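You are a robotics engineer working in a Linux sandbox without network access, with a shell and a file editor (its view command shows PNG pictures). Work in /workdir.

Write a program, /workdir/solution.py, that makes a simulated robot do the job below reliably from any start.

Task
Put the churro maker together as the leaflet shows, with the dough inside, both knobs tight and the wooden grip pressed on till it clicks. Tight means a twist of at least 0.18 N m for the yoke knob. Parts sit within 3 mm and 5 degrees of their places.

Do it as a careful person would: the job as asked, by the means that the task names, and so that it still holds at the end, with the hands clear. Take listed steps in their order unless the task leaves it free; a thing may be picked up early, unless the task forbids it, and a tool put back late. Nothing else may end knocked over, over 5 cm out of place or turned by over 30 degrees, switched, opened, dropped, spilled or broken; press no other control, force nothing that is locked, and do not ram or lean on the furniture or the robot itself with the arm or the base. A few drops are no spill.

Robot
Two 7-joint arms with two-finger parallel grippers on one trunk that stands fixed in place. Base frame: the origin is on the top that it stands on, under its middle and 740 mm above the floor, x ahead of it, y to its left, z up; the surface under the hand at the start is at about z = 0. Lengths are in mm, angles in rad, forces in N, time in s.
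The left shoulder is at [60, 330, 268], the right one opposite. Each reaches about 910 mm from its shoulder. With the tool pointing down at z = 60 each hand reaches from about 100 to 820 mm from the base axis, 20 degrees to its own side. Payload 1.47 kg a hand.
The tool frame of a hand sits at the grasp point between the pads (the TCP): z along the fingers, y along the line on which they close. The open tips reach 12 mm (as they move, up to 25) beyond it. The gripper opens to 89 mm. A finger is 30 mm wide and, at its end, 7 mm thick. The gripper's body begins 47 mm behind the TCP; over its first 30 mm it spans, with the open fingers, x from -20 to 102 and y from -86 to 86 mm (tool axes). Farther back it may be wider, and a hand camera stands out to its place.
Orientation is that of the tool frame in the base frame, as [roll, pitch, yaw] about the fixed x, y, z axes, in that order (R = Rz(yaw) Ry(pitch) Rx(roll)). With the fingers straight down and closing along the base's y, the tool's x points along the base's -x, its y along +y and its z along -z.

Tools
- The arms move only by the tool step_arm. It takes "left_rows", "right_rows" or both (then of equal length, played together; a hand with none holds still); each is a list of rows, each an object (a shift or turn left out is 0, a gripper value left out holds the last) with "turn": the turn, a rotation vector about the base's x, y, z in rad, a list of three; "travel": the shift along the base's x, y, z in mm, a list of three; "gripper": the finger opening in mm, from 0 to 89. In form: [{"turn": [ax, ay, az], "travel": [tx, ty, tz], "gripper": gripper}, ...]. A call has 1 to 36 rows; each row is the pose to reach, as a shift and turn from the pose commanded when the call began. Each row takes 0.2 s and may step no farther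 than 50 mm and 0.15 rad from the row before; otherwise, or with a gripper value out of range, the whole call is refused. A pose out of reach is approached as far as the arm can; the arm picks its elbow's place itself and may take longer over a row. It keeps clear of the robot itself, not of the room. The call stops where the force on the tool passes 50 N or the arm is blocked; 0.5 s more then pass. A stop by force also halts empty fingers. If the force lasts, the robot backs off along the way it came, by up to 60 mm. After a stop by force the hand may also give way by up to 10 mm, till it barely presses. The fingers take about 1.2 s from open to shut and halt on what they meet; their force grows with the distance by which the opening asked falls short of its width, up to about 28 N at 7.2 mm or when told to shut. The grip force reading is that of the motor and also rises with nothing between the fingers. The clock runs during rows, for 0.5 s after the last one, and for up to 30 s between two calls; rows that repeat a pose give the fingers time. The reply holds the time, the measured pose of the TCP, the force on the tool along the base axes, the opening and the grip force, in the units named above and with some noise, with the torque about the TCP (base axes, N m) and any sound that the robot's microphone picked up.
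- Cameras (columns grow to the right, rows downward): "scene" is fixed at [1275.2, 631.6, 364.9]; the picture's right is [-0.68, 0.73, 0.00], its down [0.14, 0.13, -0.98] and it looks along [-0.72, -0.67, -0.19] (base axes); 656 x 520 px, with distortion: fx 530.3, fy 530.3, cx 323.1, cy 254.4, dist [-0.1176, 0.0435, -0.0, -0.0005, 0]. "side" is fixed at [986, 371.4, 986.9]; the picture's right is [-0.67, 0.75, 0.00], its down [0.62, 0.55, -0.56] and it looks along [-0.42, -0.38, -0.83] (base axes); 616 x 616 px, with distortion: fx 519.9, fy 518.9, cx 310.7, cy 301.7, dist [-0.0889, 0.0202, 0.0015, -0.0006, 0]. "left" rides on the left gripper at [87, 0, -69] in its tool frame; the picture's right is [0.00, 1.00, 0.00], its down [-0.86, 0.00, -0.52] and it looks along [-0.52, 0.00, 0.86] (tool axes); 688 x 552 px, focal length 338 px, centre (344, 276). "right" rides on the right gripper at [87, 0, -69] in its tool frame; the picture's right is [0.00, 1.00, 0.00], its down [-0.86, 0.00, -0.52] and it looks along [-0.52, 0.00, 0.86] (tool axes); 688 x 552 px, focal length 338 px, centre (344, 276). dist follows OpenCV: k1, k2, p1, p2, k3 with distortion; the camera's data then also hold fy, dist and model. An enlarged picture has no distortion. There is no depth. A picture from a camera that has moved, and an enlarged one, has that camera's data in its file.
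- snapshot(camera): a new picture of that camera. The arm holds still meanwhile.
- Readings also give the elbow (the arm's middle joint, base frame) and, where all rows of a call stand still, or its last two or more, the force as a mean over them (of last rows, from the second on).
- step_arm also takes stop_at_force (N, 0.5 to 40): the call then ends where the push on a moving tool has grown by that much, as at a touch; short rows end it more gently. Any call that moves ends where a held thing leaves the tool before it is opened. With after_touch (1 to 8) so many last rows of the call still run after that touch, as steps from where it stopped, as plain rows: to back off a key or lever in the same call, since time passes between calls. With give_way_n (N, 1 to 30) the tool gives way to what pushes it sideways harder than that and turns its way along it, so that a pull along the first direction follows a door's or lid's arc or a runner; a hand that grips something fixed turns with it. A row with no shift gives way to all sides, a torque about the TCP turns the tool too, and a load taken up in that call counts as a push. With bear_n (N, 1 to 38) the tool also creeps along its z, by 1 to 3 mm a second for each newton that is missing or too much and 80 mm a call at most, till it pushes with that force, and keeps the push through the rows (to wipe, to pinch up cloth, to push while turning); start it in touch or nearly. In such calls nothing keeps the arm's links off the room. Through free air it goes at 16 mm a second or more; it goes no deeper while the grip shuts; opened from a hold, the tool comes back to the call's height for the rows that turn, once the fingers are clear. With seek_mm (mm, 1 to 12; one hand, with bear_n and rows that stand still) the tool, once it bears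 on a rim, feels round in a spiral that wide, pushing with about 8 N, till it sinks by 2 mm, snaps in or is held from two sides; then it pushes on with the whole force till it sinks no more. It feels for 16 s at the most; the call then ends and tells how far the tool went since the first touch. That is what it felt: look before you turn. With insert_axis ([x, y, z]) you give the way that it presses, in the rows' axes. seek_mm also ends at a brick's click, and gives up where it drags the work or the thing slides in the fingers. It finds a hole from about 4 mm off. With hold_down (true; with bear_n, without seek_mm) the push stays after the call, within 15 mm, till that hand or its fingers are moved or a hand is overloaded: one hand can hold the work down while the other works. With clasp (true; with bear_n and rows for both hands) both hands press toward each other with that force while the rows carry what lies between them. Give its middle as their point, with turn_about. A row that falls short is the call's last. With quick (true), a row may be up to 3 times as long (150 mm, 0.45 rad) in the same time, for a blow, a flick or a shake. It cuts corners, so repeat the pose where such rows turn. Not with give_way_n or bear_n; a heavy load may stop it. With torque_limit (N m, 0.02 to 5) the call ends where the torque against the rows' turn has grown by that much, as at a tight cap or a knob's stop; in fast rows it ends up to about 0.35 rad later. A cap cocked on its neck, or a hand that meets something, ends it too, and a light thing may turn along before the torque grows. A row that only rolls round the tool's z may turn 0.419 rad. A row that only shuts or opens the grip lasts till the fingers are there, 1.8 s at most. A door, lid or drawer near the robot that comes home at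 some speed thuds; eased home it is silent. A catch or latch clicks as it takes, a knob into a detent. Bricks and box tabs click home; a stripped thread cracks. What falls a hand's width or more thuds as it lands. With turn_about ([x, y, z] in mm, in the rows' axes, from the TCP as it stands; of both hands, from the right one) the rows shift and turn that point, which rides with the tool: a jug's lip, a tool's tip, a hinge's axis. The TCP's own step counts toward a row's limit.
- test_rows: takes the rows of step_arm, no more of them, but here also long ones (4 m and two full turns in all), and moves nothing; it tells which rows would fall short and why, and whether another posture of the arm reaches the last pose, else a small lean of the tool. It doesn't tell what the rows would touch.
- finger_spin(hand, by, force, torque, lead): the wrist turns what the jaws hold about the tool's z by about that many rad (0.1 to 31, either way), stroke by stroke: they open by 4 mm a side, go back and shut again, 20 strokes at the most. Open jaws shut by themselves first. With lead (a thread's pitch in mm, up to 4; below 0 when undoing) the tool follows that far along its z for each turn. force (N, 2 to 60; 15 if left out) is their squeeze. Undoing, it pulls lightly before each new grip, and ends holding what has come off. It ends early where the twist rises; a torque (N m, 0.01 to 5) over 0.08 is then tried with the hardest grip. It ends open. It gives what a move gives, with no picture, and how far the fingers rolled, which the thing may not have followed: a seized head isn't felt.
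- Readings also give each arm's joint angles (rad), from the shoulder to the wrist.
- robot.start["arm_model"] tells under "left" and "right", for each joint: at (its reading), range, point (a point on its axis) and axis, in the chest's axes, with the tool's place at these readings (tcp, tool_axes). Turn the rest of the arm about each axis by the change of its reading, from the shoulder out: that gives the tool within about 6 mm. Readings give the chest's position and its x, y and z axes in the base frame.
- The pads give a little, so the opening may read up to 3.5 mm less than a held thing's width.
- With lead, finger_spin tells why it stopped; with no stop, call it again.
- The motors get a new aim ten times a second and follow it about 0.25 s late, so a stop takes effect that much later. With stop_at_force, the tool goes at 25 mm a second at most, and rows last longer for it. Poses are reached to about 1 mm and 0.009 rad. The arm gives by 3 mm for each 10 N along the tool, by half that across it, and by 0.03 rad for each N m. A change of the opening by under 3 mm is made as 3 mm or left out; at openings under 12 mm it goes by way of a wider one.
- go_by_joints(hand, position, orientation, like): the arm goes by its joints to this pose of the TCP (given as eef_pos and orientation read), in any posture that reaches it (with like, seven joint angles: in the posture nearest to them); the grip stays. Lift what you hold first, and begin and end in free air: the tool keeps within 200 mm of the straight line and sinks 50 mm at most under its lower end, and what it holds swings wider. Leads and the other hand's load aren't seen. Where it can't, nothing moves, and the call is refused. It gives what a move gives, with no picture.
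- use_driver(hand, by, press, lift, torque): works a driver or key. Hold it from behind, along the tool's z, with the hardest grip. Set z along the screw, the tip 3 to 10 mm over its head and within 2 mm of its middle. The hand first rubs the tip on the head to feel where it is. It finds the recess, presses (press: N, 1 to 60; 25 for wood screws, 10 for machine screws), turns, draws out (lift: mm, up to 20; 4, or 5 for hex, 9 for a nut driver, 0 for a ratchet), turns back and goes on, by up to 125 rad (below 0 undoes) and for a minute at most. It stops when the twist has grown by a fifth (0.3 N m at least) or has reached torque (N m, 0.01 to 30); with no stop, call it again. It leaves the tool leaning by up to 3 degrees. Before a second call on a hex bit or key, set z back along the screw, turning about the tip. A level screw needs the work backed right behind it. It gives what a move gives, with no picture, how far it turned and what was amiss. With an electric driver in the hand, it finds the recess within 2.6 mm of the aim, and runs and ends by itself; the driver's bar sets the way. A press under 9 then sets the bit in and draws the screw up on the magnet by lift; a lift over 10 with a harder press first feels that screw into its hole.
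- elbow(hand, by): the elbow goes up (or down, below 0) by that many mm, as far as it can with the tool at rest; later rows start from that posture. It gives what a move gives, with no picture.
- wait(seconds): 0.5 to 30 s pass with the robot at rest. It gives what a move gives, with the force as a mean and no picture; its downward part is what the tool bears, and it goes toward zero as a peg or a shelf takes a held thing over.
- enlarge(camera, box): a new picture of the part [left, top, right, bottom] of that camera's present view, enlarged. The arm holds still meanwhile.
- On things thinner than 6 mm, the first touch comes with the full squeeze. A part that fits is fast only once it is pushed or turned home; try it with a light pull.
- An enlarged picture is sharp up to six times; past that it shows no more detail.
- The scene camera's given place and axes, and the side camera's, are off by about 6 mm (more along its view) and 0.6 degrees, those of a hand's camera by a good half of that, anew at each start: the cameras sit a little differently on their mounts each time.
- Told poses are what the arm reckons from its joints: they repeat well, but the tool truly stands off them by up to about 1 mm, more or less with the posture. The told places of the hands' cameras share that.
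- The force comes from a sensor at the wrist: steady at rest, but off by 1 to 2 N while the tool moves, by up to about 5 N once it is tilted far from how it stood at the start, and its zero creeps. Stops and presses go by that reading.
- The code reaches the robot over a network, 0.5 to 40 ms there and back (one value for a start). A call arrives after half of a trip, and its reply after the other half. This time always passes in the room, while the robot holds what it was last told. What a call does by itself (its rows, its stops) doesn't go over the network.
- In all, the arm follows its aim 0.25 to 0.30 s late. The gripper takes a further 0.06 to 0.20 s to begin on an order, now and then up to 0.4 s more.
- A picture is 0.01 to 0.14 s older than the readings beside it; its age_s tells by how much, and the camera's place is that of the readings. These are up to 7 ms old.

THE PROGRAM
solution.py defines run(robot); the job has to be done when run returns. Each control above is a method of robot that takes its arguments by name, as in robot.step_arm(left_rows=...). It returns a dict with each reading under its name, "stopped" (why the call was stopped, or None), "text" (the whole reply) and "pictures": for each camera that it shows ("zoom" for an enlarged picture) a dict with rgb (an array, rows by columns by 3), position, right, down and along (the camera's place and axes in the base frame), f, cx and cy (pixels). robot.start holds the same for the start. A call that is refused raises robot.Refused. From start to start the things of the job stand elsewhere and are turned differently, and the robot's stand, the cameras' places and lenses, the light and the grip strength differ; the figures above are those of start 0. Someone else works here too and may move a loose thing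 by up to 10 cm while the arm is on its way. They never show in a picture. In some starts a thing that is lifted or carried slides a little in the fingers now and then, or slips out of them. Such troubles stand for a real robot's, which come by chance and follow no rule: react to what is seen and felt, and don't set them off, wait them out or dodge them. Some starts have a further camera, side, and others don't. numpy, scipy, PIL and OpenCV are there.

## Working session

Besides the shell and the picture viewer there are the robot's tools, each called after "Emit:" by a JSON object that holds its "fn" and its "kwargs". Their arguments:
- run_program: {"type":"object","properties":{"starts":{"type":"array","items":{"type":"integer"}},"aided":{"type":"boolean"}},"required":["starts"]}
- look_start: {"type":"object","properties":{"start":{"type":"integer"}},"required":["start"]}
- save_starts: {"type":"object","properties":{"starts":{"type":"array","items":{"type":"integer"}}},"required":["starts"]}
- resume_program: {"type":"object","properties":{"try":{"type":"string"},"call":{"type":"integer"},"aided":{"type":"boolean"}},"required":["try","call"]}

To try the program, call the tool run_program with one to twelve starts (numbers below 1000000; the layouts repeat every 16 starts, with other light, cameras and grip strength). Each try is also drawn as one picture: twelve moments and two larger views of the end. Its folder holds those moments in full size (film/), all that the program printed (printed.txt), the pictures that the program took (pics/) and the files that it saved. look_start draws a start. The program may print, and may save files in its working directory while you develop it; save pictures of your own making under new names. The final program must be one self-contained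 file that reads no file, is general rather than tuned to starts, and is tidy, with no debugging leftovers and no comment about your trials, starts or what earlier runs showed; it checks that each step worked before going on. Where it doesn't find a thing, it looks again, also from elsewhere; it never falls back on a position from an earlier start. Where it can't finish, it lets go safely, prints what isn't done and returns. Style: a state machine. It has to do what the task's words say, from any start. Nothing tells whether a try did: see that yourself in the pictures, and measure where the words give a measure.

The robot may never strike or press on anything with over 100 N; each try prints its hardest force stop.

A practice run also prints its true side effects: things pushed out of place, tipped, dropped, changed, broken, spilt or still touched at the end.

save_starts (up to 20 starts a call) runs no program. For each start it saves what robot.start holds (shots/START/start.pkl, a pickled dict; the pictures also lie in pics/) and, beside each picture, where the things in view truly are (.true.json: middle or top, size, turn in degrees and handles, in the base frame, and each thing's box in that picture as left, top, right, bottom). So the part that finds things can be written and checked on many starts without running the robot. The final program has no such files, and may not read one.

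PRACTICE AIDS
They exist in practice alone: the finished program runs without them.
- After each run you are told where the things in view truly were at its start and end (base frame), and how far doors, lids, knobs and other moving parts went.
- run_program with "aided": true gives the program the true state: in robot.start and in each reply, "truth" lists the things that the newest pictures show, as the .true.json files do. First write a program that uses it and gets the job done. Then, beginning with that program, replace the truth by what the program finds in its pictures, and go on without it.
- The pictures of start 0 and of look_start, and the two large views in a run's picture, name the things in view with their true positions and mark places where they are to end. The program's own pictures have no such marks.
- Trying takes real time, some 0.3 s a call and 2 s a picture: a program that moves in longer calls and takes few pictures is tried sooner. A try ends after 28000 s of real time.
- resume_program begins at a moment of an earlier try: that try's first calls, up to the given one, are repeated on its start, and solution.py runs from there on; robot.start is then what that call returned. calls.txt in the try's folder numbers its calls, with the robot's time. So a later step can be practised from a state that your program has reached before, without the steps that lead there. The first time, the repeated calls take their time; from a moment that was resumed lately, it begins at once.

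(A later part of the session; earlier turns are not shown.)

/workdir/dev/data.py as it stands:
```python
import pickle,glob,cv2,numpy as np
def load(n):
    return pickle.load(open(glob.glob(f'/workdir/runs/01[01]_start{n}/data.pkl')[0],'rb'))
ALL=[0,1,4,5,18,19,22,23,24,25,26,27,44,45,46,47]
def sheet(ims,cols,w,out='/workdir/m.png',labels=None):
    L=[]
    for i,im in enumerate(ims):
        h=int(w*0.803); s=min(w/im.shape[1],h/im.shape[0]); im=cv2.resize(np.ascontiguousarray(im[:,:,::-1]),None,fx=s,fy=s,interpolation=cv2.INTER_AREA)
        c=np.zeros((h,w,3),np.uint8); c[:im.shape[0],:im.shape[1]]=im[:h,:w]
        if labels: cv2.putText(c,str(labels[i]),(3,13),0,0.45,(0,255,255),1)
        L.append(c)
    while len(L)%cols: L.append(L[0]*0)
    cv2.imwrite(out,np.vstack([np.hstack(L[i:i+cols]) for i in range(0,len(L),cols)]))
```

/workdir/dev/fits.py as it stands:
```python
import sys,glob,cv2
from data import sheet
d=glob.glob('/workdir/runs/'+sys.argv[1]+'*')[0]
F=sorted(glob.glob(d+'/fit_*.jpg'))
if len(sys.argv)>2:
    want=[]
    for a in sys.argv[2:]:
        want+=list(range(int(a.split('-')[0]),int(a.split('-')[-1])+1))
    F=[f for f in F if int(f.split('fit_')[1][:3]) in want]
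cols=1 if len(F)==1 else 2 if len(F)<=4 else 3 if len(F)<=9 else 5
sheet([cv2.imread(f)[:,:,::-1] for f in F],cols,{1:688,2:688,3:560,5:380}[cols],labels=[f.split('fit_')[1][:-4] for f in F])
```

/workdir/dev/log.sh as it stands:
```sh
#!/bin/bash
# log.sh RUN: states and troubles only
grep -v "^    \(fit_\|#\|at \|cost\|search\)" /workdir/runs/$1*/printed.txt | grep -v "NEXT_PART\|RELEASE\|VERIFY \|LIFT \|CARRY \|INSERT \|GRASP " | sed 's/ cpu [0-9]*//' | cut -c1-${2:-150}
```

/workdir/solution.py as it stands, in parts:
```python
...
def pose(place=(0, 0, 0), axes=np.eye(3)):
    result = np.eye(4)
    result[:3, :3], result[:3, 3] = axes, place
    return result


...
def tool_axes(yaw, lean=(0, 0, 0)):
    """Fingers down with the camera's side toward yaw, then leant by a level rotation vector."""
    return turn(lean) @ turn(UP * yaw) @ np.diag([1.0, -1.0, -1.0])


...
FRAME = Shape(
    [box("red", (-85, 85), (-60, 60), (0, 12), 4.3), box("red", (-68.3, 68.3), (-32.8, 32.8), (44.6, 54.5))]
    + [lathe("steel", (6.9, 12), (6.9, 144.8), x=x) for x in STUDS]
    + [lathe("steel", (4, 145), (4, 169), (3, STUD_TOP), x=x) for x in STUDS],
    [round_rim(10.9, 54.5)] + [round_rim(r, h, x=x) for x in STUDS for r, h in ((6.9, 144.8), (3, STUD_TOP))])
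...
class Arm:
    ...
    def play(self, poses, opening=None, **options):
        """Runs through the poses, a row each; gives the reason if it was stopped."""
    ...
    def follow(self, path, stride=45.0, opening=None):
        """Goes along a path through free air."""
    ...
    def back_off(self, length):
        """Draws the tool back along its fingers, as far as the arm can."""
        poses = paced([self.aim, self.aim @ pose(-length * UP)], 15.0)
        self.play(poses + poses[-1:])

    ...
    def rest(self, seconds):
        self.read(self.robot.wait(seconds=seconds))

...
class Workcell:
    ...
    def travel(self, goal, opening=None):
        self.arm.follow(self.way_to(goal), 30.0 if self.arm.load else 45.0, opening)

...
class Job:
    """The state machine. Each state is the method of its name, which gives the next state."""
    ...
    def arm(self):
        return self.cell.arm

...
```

```bash
cd /workdir/dev; ./log.sh 029_start83 200 | head -70; for r in 81 82 86 87 89 90 91 93 95; do echo == $r; ./log.sh 029_start$r 200 | grep -v "^\[\|frame \[" | head -10; done
```

```text
[   0.0 #0] SURVEY nozzle left
    frame [510.3 -54.5  12. ] tilt 0.0 yaw -0 [('nozzle', [459.0, -204.0, 22.0]), ('barrel', [812.0, -74.0, 54.0]), ('dough', [736.0, 95.0, 41.0]), ('plunger', [285.0, -168.0, 57.0]), ('yoke', [310.0,
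[  96.0 #25] LOCATE nozzle left
CARRY: stopped in row 10 (right hand): the held thing left the tool; the commanded pose is now the measured one
[ 134.0 #45] RECOVER nozzle right
[ 143.1 #49] LOCATE nozzle right
CARRY: stopped in row 6 (right hand): the held thing left the tool; the commanded pose is now the measured one
[ 187.5 #72] RECOVER nozzle right
[ 197.1 #76] LOCATE nozzle right
[ 255.5 #106] LOCATE barrel right
[ 279.7 #121] SET_DOWN barrel right
[ 293.0 #129] LOCATE barrel right
[ 328.9 #153] LOCATE dough right
[ 363.6 #173] SET_DOWN dough left
[ 374.4 #181] LOCATE dough left
LIFT: stopped in row 3 (left hand): the held thing left the tool; the commanded pose is now the measured one
[ 396.8 #197] RECOVER dough left
[ 405.9 #201] LOCATE dough left
GRASP: the fingers did not close on the dough
[ 592.5 #247] RECOVER dough left
[ 601.6 #251] LOCATE dough left
[ 644.7 #278] LOCATE plunger left
[ 681.6 #302] LOCATE yoke left
[ 716.6 #326] LOCATE knob left
[ 749.1 #347] TIGHTEN knob left
[ 914.1 #353] LOCATE knob left
    test: left hand would fall short: row 7, 8, 9, 10, 11, 12, 13, 14, 15, 16, 17 (row 7: the arm would meet the other arm; short by 2.0 mm and 0.105 rad; no clear postur
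    test: left hand would fall short: row 7, 8, 9, 10, 11, 12, 13, 14, 15, 16, 17 (row 7: the arm would meet the other arm; short by 3.0 mm and 0.087 rad; another posture
    test: left hand would fall short: row 7, 8, 9, 10, 11, 12, 13, 14, 15, 16, 17 (row 7: the arm would meet the other arm; short by 3.0 mm and 0.07 rad; another posture 
    test: left hand would fall short: row 7, 8, 9, 10, 11, 12, 13, 14, 15, 16 (row 7: the arm would meet the other arm; short by 5.0 mm and 0.087 rad; another posture of 
    test: left hand would fall short: row 8, 9, 10, 11, 12, 13, 14, 15, 16, 17, 18 (row 8: the arm would meet the other arm; short by 5.0 mm and 0.14 rad; another posture
    test: left hand would fall short: row 6, 7, 8, 9, 10, 11, 12, 13, 14, 15 (row 6: the arm would meet the other arm; short by 5.0 mm and 0.052 rad; another posture of t
    test: left hand would fall short: row 10, 11, 12, 13, 14, 15, 16, 17, 18, 19, 20, 21, 22, 23, 24, 25 (row 10: the arm would meet the other arm; short by 1.0 mm and 0.
    test: left hand would fall short: row 6, 7, 8, 9, 10, 11, 12, 13, 14, 15 (row 6: the arm would meet the other arm; short by 5.0 mm and 0.035 rad; another posture of t
    test: left hand would fall short: row 11, 12, 13, 14, 15, 16, 17, 18, 19, 20, 21, 22, 23, 24, 25, 26 (row 11: the arm would meet the other arm; short by 2.0 mm and 0.
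    test: left hand would fall short: row 6, 7, 8, 9, 10, 11, 12, 13, 14 (row 6: the arm would meet the other arm; short by 6.0 mm and 0.035 rad; another posture of the a
    test: left hand would fall short: row 11, 12, 13, 14, 15, 16, 17, 18, 19, 20, 21, 22, 23, 24, 25, 26 (row 11: the arm would meet the other arm; short by 2.0 mm and 0.
    test: left hand would fall short: row 6, 7, 8, 9, 10, 11, 12, 13, 14 (row 6: the arm would meet the other arm; short by 6.0 mm and 0.035 rad; another posture of the a
    test: left hand would fall short: row 11, 12, 13, 14, 15, 16, 17, 18, 19, 20, 21, 22, 23, 24, 25, 26, 27 (row 11: the arm would meet the other arm; short by 1.0 mm an
GRASP: there is no way to take the knob
[ 922.8 #374] RECOVER knob left
[ 936.1 #378] LOCATE knob left
[ 961.9 #395] SET_DOWN knob right
[ 974.5 #403] LOCATE knob right
[1003.7 #424] TIGHTEN knob right
[1167.6 #430] LOCATE grip right
INSERT: the place for the grip does not show
[1202.4 #450] RECOVER grip left
[1206.2 #452] SET_DOWN grip left
[1217.8 #460] LOCATE plunger left
LOCATE: the plunger is not to be seen
[1277.5 #494] RECOVER plunger right
[1292.5 #498] LOCATE plunger right
    test: right hand would fall short: row 18, 19, 20, 21, 22, 23, 24, 25 (row 18: joint 7 at its end (1 is at the shoulder); short by 1.0 mm and 0.227 rad; another postu
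LOCATE: the plunger is not to be seen
[1381.1 #544] RECOVER plunger right
[1396.6 #548] LOCATE plunger right
    test: right hand would fall short: row 18, 19, 20, 21, 22, 23, 24, 25 (row 18: joint 3, 7 at its end (1 is at the shoulder); short by 5.0 mm and 0.873 rad; another po
LOCATE: the plunger is not to be seen
[1476.1 #593] RECOVER plunger right
[1491.5 #597] LOCATE plunger right
    test: right hand would fall short: row 18, 19, 20, 21, 22, 23, 24, 25 (row 18: joint 3, 7 at its end (1 is at the shoulder); short by 5.0 mm and 0.873 rad; another po
LOCATE: the plunger is not to be seen
[1569.3 #642] RECOVER plunger right
[1583.6 #646] LOCATE plunger right
    test: right hand would fall short: row 18, 19, 20, 21, 22, 23, 24, 25 (row 18: joint 3, 7 at its end (1 is at the shoulder); short by 5.0 mm and 0.873 rad; another po
    test: right hand would fall short: row 19, 20, 21, 22, 23, 24 (row 19: joint 3, 7 at its end (1 is at the shoulder); short by 7.0 mm and 0.925 rad; another posture of
LOCATE: the plunger is not to be seen
[1669.5 #693] RECOVER plunger right
[1684.5 #697] LOCATE plunger right
== 81
GRASP: the nozzle is no longer where it was
SET_DOWN: stopped in row 24 (right hand): the held thing left the tool; the commanded pose is now the measured one
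The churro maker is put together.
== 82
The churro maker is put together.
== 86
The churro maker is put together.
== 87
The churro maker is put together.
== 89
GRASP: the knob is no longer where it was
The churro maker is put together.
== 90
VERIFY: the knob is not seen in its place
The churro maker is put together.
== 91
The churro maker is put together.
== 93
The churro maker is put together.
== 95
SET_DOWN: stopped in row 9 (right hand): the held thing left the tool; the commanded pose is now the measured one
CARRY: stopped in row 5 (right hand): the held thing left the tool; the commanded pose is now the measured one
GRASP: the dough is no longer where it was
The churro maker is put together.
```

```bash
cd /workdir/dev; awk '/LOCATE dough right/,/LOCATE plunger left/' ../runs/029_start83/printed.txt | head -90 | cut -c1-230; echo ......; grep -n "INSERT grip" -A12 ../runs/029_start83/printed.txt | cut -c1-220; grep -n "LOCATE plunger left" -A8 ../runs/029_start83/printed.txt | tail -9 | cut -c1-220
```

```text
[ 328.9 #153 cpu 144] LOCATE dough right
    search dough [(0.63, [735.0, 95.0, 41.0], 0), (0.55, [735.0, 95.0, 41.0], 1), (0.55, [735.0, 95.0, 41.0], 1)]
    at [735.3  94.6  12. ] tilt 0.0 yaw -5  | true err [-0.7  0.6  0. ] tilt 0
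[ 344.0 #163 cpu 150] GRASP dough left
    fit_020 dough 0.71 [734.8  94.1  12. ] tilt 0.0 yaw -15 | in tool [-10.1   0.3  99.8] tilt 13.9 yaw -16 | true err [-1.2  0.1  0. ] tilt 0
    #168 step_arm p [733.9, 94.7, 57.8] F [-0.5, -0.2, 0.2] T [0.02, -0.07, 0.02] w 54.7 sq 0.2 []
    #170 step_arm p [733.4, 95.0, 57.2] F [-0.4, -0.1, 0.3] T [0.01, -0.08, 0.01] w 35.6 sq 5.4 ['stopped in row 2 (left hand): the held thing left the tool; the commanded pose is now the measured one']
    cost 82 hold [-9.4  0.  44.6] tilt 13.9 yaw 0 w 32.0 sq 5.5 F [-0.5 -0.1  0.6]
[ 362.2 #172 cpu 150] LIFT dough left
[ 363.6 #173 cpu 150] SET_DOWN dough left
    fit_021 dough 0.78 [734.4  94.1  41.1] tilt 0.1 yaw -30 | in tool [-9.4  0.1 44.7] tilt 13.9 yaw 0 | true err [-0.6  0.1  0.1] tilt 0
    fit_022 dough 0.87 [735.1  93.6  42.2] tilt 0.2 yaw -30 | in tool [-8.3  0.2 43.9] tilt 13.7 yaw 0 | true err [-0.  -0.4  1.2] tilt 0
    fit_023 dough 0.81 [680.   89.6  42.3] tilt 0.1 yaw -30 | in tool [-9.4  0.4 44.5] tilt 13.9 yaw 0 | true err [-1.  -0.5  0.3] tilt 0
    fit_024 dough 0.87 [681.   89.3  43.2] tilt 0.2 yaw -30 | in tool [-8.3  0.2 43.9] tilt 13.8 yaw 0 | true err [-0.1 -0.7  1.2] tilt 0
    #179 step_arm p [680.0, 91.2, 57.4] F [-0.2, -0.4, 0.8] T [0.02, -0.07, 0.01] w 32.0 sq 5.6 []
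[ 374.4 #181 cpu 151] NEXT_PART dough left
[ 374.4 #181 cpu 151] LOCATE dough left
    search dough [(0.62, [682.0, 91.0, 41.0], 0), (0.55, [682.0, 91.0, 40.0], 0), (0.54, [682.0, 91.0, 40.0], 0)]
    at [681.9  91.3  12. ] tilt 0.0 yaw -23  | true err [-0.1  0.3 -0. ] tilt 0
[ 381.2 #189 cpu 156] GRASP dough left
    fit_025 dough 0.57 [682.   91.2  12. ] tilt 0.0 yaw -42 | in tool [-0.1 -0.5 97.2] tilt 0.1 yaw 7 | true err [-0.   0.2 -0. ] tilt 0
    #194 step_arm p [682.0, 91.1, 74.0] F [-0.5, 0.2, 0.2] T [-0.03, -0.06, 0.0] w 54.4 sq 0.0 []
    cost 2 hold [-0.  -0.  62.4] tilt 0.0 yaw 0 w 32.0 sq 15.9 F [-0.4  0.1  0.1]
[ 395.9 #196 cpu 157] LIFT dough left
    #197 step_arm p [682.0, 91.0, 94.4] F [-0.5, 0.1, 0.0] T [-0.03, -0.05, -0.01] w 33.7 sq 0.1 ['stopped in row 3 (left hand): the held thing left the tool; the commanded pose is now the measured one']
LIFT: stopped in row 3 (left hand): the held thing left the tool; the commanded pose is now the measured one
[ 396.8 #197 cpu 157] RECOVER dough left
[ 405.9 #201 cpu 157] NEXT_PART dough left
[ 405.9 #201 cpu 157] LOCATE dough left
    search dough [(0.49, [682.0, 92.0, 41.0], 0), (0.44, [683.0, 92.0, 39.0], 1), (0.38, [676.0, 87.0, 45.0], 20)]
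    search dough [(0.54, [684.0, 91.0, 41.0], 0), (0.49, [683.0, 89.0, 45.0], 1), (0.39, [677.0, 87.0, 45.0], 20)]
    search dough [(0.3, [120.0, -410.0, 20.0], 86), (0.29, [119.0, -411.0, 20.0], 90), (0.28, [151.0, -146.0, 32.0], 90)]
    search dough [(0.54, [684.0, 91.0, 41.0], 0), (0.46, [683.0, 90.0, 42.0], 2), (0.36, [681.0, 84.0, 45.0], 20)]
    search dough [(0.52, [683.0, 92.0, 41.0], 0), (0.48, [683.0, 92.0, 39.0], 1), (0.48, [683.0, 92.0, 40.0], 1)]
    at [682.8  91.8  12. ] tilt 0.0 yaw 4  | true err [-0.2  0.8 -0. ] tilt 0
[ 574.1 #238 cpu 319] GRASP dough left
    fit_026 dough 0.52 [682.5  92.   12. ] tilt 0.0 yaw 6 | in tool [-0.4 -0.  96.9] tilt 0.1 yaw -40 | true err [-0.5  1.  -0. ] tilt 0
    #243 step_arm p [682.5, 91.8, 73.7] F [-0.5, -0.1, 0.2] T [0.01, -0.07, 0.0] w 54.7 sq 0.1 []
    #245 step_arm p [682.6, 91.7, 74.0] F [-0.5, -0.1, 0.2] T [0.02, -0.07, -0.01] w 34.4 sq 2.6 ['stopped in row 2 (left hand): the held thing left the tool; the commanded pose is now the measured one']
GRASP: the fingers did not close on the dough
[ 592.5 #247 cpu 319] RECOVER dough left
[ 601.6 #251 cpu 319] NEXT_PART dough left
[ 601.6 #251 cpu 319] LOCATE dough left
    search dough [(0.43, [682.0, 90.0, 41.0], 0), (0.42, [684.0, 93.0, 37.0], 4), (0.37, [680.0, 89.0, 40.0], 10)]
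    at [682.1  90.5  12. ] tilt 0.0 yaw 7  | true err [-1.9 -0.5  0. ] tilt 0
[ 611.2 #259 cpu 325] GRASP dough left
    fit_027 dough 0.35 [681.6  90.2  12. ] tilt 0.0 yaw 5 | in tool [-0.4  0.2 97.4] tilt 0.1 yaw -37 | true err [-2.4 -0.8  0. ] tilt 0
    #264 step_arm p [681.6, 90.3, 74.3] F [-0.4, 0.0, 0.2] T [0.0, -0.05, 0.0] w 54.7 sq 0.0 []
    #267 step_arm p [681.1, 90.1, 73.4] F [-0.5, -0.2, 0.2] T [0.03, -0.07, 0.0] w 39.6 sq 0.0 ['stopped in row 2 (left hand): the held thing left the tool; the commanded pose is now the measured one']
    cost 2 hold [ 0.3 -0.  61.1] tilt 0.0 yaw 0 w 32.0 sq 5.0 F [-0.3 -0.2  0.1]
[ 628.7 #268 cpu 325] LIFT dough left
[ 630.1 #269 cpu 325] CARRY dough left
[ 634.3 #271 cpu 325] INSERT dough left
    fit_028 dough 0.72 [510.1 -53.6 175.5] tilt 0.0 yaw -50 | in tool [ 0.3 -0.1 61.5] tilt 0.0 yaw -0 | true err [-0.9  1.4 -0.5] tilt 0
    fit_029 dough 0.92 [511.1 -55.2 176.9] tilt 0.2 yaw -50 | in tool [ 2.1  0.1 60.1] tilt 0.2 yaw -0 | true err [-0.  -0.1  0.9] tilt 0
    fit_030 barrel 0.91 [510.6 -53.7  72.3] tilt 0.0 yaw -0 | in tool [  0.7  -0.4 164.7] tilt 0.0 yaw -50 | true err [-0.4  0.3 -0.6] tilt 0
    #275 step_arm p [509.4, -54.4, 184.7] F [-0.4, -0.1, -0.7] T [0.01, -0.04, 0.0] w 31.1 sq 2.6 []
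[ 641.4 #275 cpu 325] RELEASE dough left
[ 644.7 #277 cpu 325] VERIFY dough left
    fit_031 dough 0.58 [510.7 -55.2  72. ] tilt 0.0 yaw -0 | in tool [  1.6  -0.6 148.1] tilt 0.0 yaw -50 | true err [ 0.7  0.8 -0. ] tilt 0
    fit_032 dough 0.64 [510.  -53.4  69.4] tilt 1.2 yaw -0 | in tool [ -0.2  -1.3 150.7] tilt 1.2 yaw -50 | true err [-0.3  2.1 -2.6] tilt 0
[ 644.7 #278 cpu 326] NEXT_PART dough left
[ 644.7 #278 cpu 326] LOCATE plunger left
......
285:[1202.4 #449 cpu 361] INSERT grip left
286-    fit_063 grip 0.80 [509.8 -53.6 238.6] tilt 0.1 yaw -60 | in tool [ 0.3  0.1 35. ] tilt 0.0 yaw -0 | true err [-0.2  0.4 -0.9] tilt 0
287-    fit_064 grip 0.82 [510.  -54.  238.9] tilt 1.2 yaw -60 | in tool [ 0.8  0.1 34.7] tilt 1.3 yaw -0 | true err [-0.2  0.3 -0.6] tilt 0
288-    fit_065 plunger 0.13 [510.1 -53.6 130. ] tilt 0.0 yaw -0 | in tool [  0.7  -0.  143.6] tilt 0.1 yaw -60 | true err [-0.9  1.4 -0. ] tilt 0
289-INSERT: the place for the grip does not show
290-[1202.4 #450 cpu 361] RECOVER grip left
291-    #452 step_arm p [509.2, -54.1, 303.5] F [-0.3, -0.5, 0.2] T [0.07, -0.04, -0.01] w 45.5 sq 27.2 []
292-[1206.2 #452 cpu 361] SET_DOWN grip left
293-    fit_066 grip 0.82 [509.2 -54.3 268.6] tilt 0.1 yaw -60 | in tool [ 0.3  0.1 34.9] tilt 0.0 yaw -0 | true err [ 0.2 -0.4  0.1] tilt 0
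294-    fit_067 grip 0.83 [509.5 -54.7 268.9] tilt 1.1 yaw -60 | in tool [ 0.8  0.1 34.6] tilt 1.3 yaw -0 | true err [ 0.3 -0.5  0.4] tilt 0
295-    fit_068 grip 0.81 [300.6 -93.4  42.1] tilt 0.3 yaw -70 | in tool [ 0.3  0.2 34.7] tilt 0.0 yaw -0 | true err [-0.4  0.7 -0.4] tilt 0
296-    fit_069 grip 0.84 [300.7 -93.8  42.2] tilt 1.6 yaw -70 | in tool [ 0.7  0.1 34.5] tilt 1.3 yaw -0 | true err [-0.4  0.7 -0.3] tilt 0
297-    #458 step_arm p [300.6, -93.8, 46.7] F [-0.2, -0.6, 0.6] T [0.05, -0.05, -0.01] w 45.5 sq 27.3 []
299:[1217.8 #460 cpu 362] LOCATE plunger left
300-    search plunger []
301-    search plunger [(0.17, [528.0, -141.0, 26.0], 102)]
302-    search plunger []
303-    search plunger []
304-    search plunger [(0.29, [661.0, -398.0, 49.0], 19), (0.29, [544.0, -381.0, 14.0], 103), (0.27, [541.0, -381.0, 14.0], 102)]
305-    search plunger [(0.24, [382.0, 391.0, 14.0], 102), (0.22, [382.0, 391.0, 15.0], 102), (0.18, [394.0, 384.0, 14.0], 102)]
306-LOCATE: the plunger is not to be seen
307-[1277.5 #494 cpu 384] RECOVER plunger right
```

View /workdir/runs/029_start83/film.png

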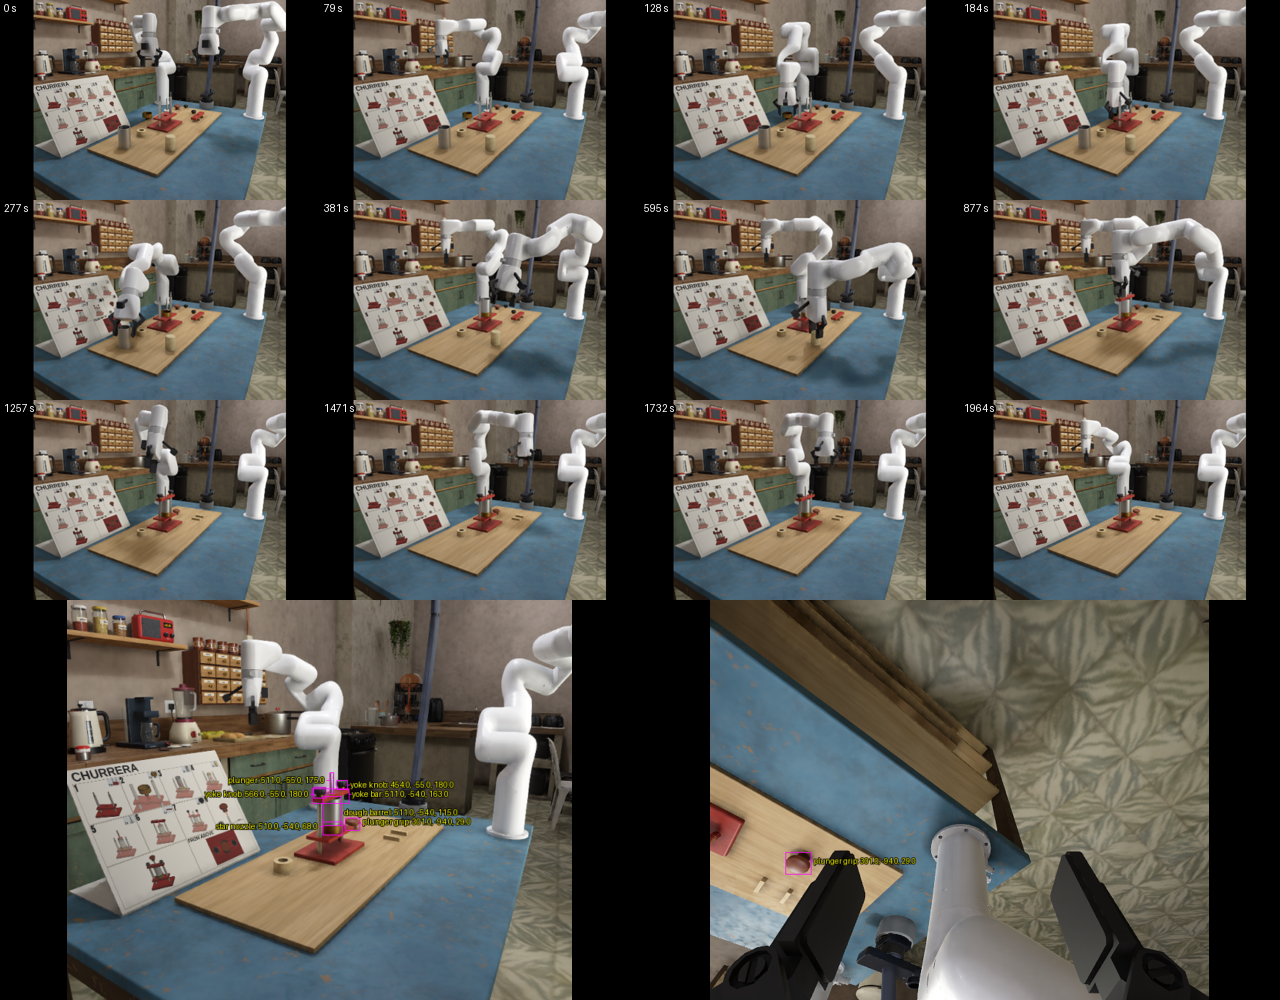

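```bash
cd /workdir/dev; f=../runs/029_start83/calls.txt; head -3 $f | cut -c1-200; sed -n '168,173p;194,198p;243,248p;264,269p' $f | cut -c1-260; grep -h "GRASP dough" -A5 ../runs/029_start*/printed.txt | grep "cost\|held" | cut -c1-200; python fits.py 029_start83 65 27 26 25
```

```text
1 5.1 s step_arm
2 7.8 s step_arm
3 8.8 s wait
168 356.5 s step_arm
169 357.9 s step_arm
170 359.5 s step_arm
171 360.5 s step_arm
172 362.2 s step_arm
173 363.6 s step_arm
194 393.4 s step_arm
195 394.7 s step_arm
196 395.9 s step_arm
197 396.8 s step_arm
198 397.8 s wait
243 586.0 s step_arm
244 587.3 s step_arm
245 589.2 s step_arm
246 590.1 s step_arm
247 592.5 s step_arm
248 593.5 s wait
264 622.6 s step_arm
265 624.0 s step_arm
266 625.4 s step_arm
267 627.2 s step_arm
268 628.7 s step_arm
269 630.1 s step_arm
    cost 4 hold [-0.5  0.  62.4] tilt 0.3 yaw 0 w 34.5 sq 3.6 F [0.3 0.1 1. ]
    #137 step_arm p [614.8, 65.3, 74.1] F [-0.6, -0.6, 0.7] T [0.01, -0.08, -0.02] w 35.6 sq 7.7 ['stopped in row 2 (right hand): the held thing left the tool; the commanded pose is now the measured o
    #138 step_arm p [615.0, 65.4, 74.1] F [-0.3, -0.2, 0.2] T [0.04, -0.05, -0.02] w 40.8 sq 0.6 ['stopped in row 2 (right hand): the held thing left the tool; the commanded pose is now the measured o
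    cost 12 hold [-0.8  0.  62.9] tilt 0.1 yaw 0 w 32.4 sq 9.1 F [-0.9 -0.7  2.7]
    #170 step_arm p [733.4, 95.0, 57.2] F [-0.4, -0.1, 0.3] T [0.01, -0.08, 0.01] w 35.6 sq 5.4 ['stopped in row 2 (left hand): the held thing left the tool; the commanded pose is now the measured one
    cost 82 hold [-9.4  0.  44.6] tilt 13.9 yaw 0 w 32.0 sq 5.5 F [-0.5 -0.1  0.6]
    cost 2 hold [-0.  -0.  62.4] tilt 0.0 yaw 0 w 32.0 sq 15.9 F [-0.4  0.1  0.1]
    #197 step_arm p [682.0, 91.0, 94.4] F [-0.5, 0.1, 0.0] T [-0.03, -0.05, -0.01] w 33.7 sq 0.1 ['stopped in row 3 (left hand): the held thing left the tool; the commanded pose is now the measured on
    #245 step_arm p [682.6, 91.7, 74.0] F [-0.5, -0.1, 0.2] T [0.02, -0.07, -0.01] w 34.4 sq 2.6 ['stopped in row 2 (left hand): the held thing left the tool; the commanded pose is now the measured on
    #267 step_arm p [681.1, 90.1, 73.4] F [-0.5, -0.2, 0.2] T [0.03, -0.07, 0.0] w 39.6 sq 0.0 ['stopped in row 2 (left hand): the held thing left the tool; the commanded pose is now the measured one'
    cost 2 hold [ 0.3 -0.  61.1] tilt 0.0 yaw 0 w 32.0 sq 5.0 F [-0.3 -0.2  0.1]
    #114 step_arm p [573.5, 91.2, 73.9] F [0.0, 0.1, -0.1] T [-0.01, 0.0, 0.01] w 39.2 sq 1.2 ['stopped in row 2 (right hand): the held thing left the tool; the commanded pose is now the measured one'
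    cost 9 hold [ 0.2  0.  62.2] tilt 0.1 yaw 0 w 31.8 sq 4.8 F [ 0.1 -0.1  0. ]
    cost 82 hold [-9.8  0.  45.1] tilt 13.9 yaw 0 w 34.4 sq 3.3 F [ 0.8 -0.3  1. ]
    cost 2 hold [ 0.2 -0.  62.6] tilt 0.1 yaw 0 w 34.0 sq 3.3 F [1.  0.1 1.3]
    cost 4 hold [ 0.1  0.  62.6] tilt 0.0 yaw 0 w 34.8 sq 4.0 F [0.8 0.3 1.5]
    cost 4 hold [ 0.3 -0.  62.7] tilt 0.1 yaw 0 w 34.4 sq 3.6 F [0.  0.6 0.6]
    #116 step_arm p [608.8, 118.9, 74.1] F [-0.2, 0.3, -0.4] T [-0.04, -0.03, 0.0] w 35.2 sq 4.2 ['stopped in row 2 (left hand): the held thing left the tool; the commanded pose is now the measured on
    cost 0 hold [ 0.1 -0.  62.2] tilt 0.1 yaw 0 w 33.6 sq 3.5 F [-0.3  0.4  0.2]
    #114 step_arm p [502.5, 60.6, 74.4] F [-0.1, -0.1, 0.4] T [0.01, -0.01, 0.0] w 40.4 sq 1.1 ['stopped in row 2 (right hand): the held thing left the tool; the commanded pose is now the measured one
    cost 5 hold [-0.6 -0.  62.9] tilt 0.0 yaw 0 w 34.8 sq 2.8 F [-0.2  0.2  0.7]
    cost 0 hold [-0.9  0.  62.9] tilt 0.2 yaw 0 w 34.5 sq 3.2 F [ 0.4 -0.1  1.1]
```

View /workdir/m.png

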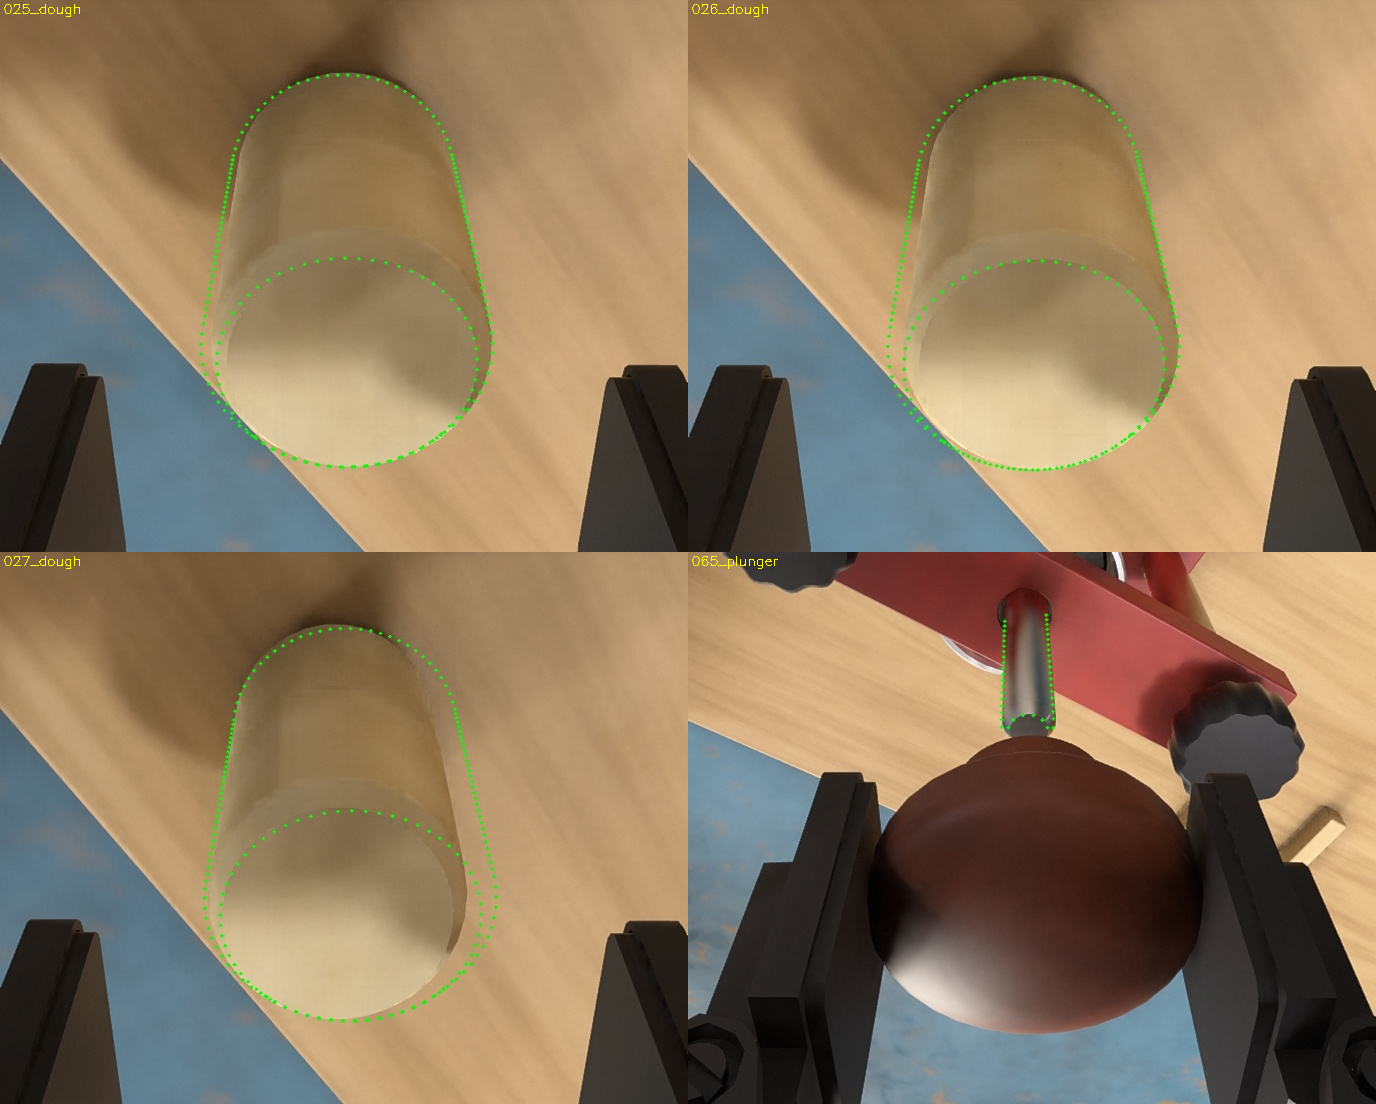

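```bash
cd /workdir/dev; cat > exp.py <<'E'


def run(robot):
    job = Job(robot); cell = job.cell; arm = cell.arm
    T = {t["name"]: np.array(t["centre"]) for t in robot.start["truth"]}
    cell.scene.fixtures.append((FRAME, pose([*T["churro maker frame"][:2], 12])))
    d = T["roll of dough"]; axes = tool_axes(-np.pi / 2)
    t0 = [0]
    def show(tag):
        print("%-10s dt %.1f w %.1f sq %.1f Fz %.1f %s" % (tag, arm.reply["time"] - t0[0], arm.opening, arm.squeeze, arm.force[2], "STOP" if arm.reply["stopped"] else "")); t0[0] = arm.reply["time"]
    def ask(o, rests=1):
        arm.play([arm.aim] * 2, o); show("ask %.1f" % o)
        for _ in range(rests): arm.rest(0.5); show("  rest")
    cell.travel(pose([d[0], d[1], 130], axes), 55); show("air")
    for o in (39, 33.5, 32, 30.3, 55): ask(o)
    arm.follow([pose([d[0], d[1], 74], axes)], 10.0); show("dough")
    for o in (39, 33.5): ask(o, 3)
    ask(33.5, 1)
    ask(49); 
    for o in (43, 40, 37, 34): ask(o, 2)
    ask(49); arm.back_off(60)
E
cat p[1-9]_*.py exp.py > ../solution.py; sed -i 's/^def run(robot):\n    Job(robot).run()//' ../solution.py; python -m py_compile ../solution.py
```

```text
(no output)
```

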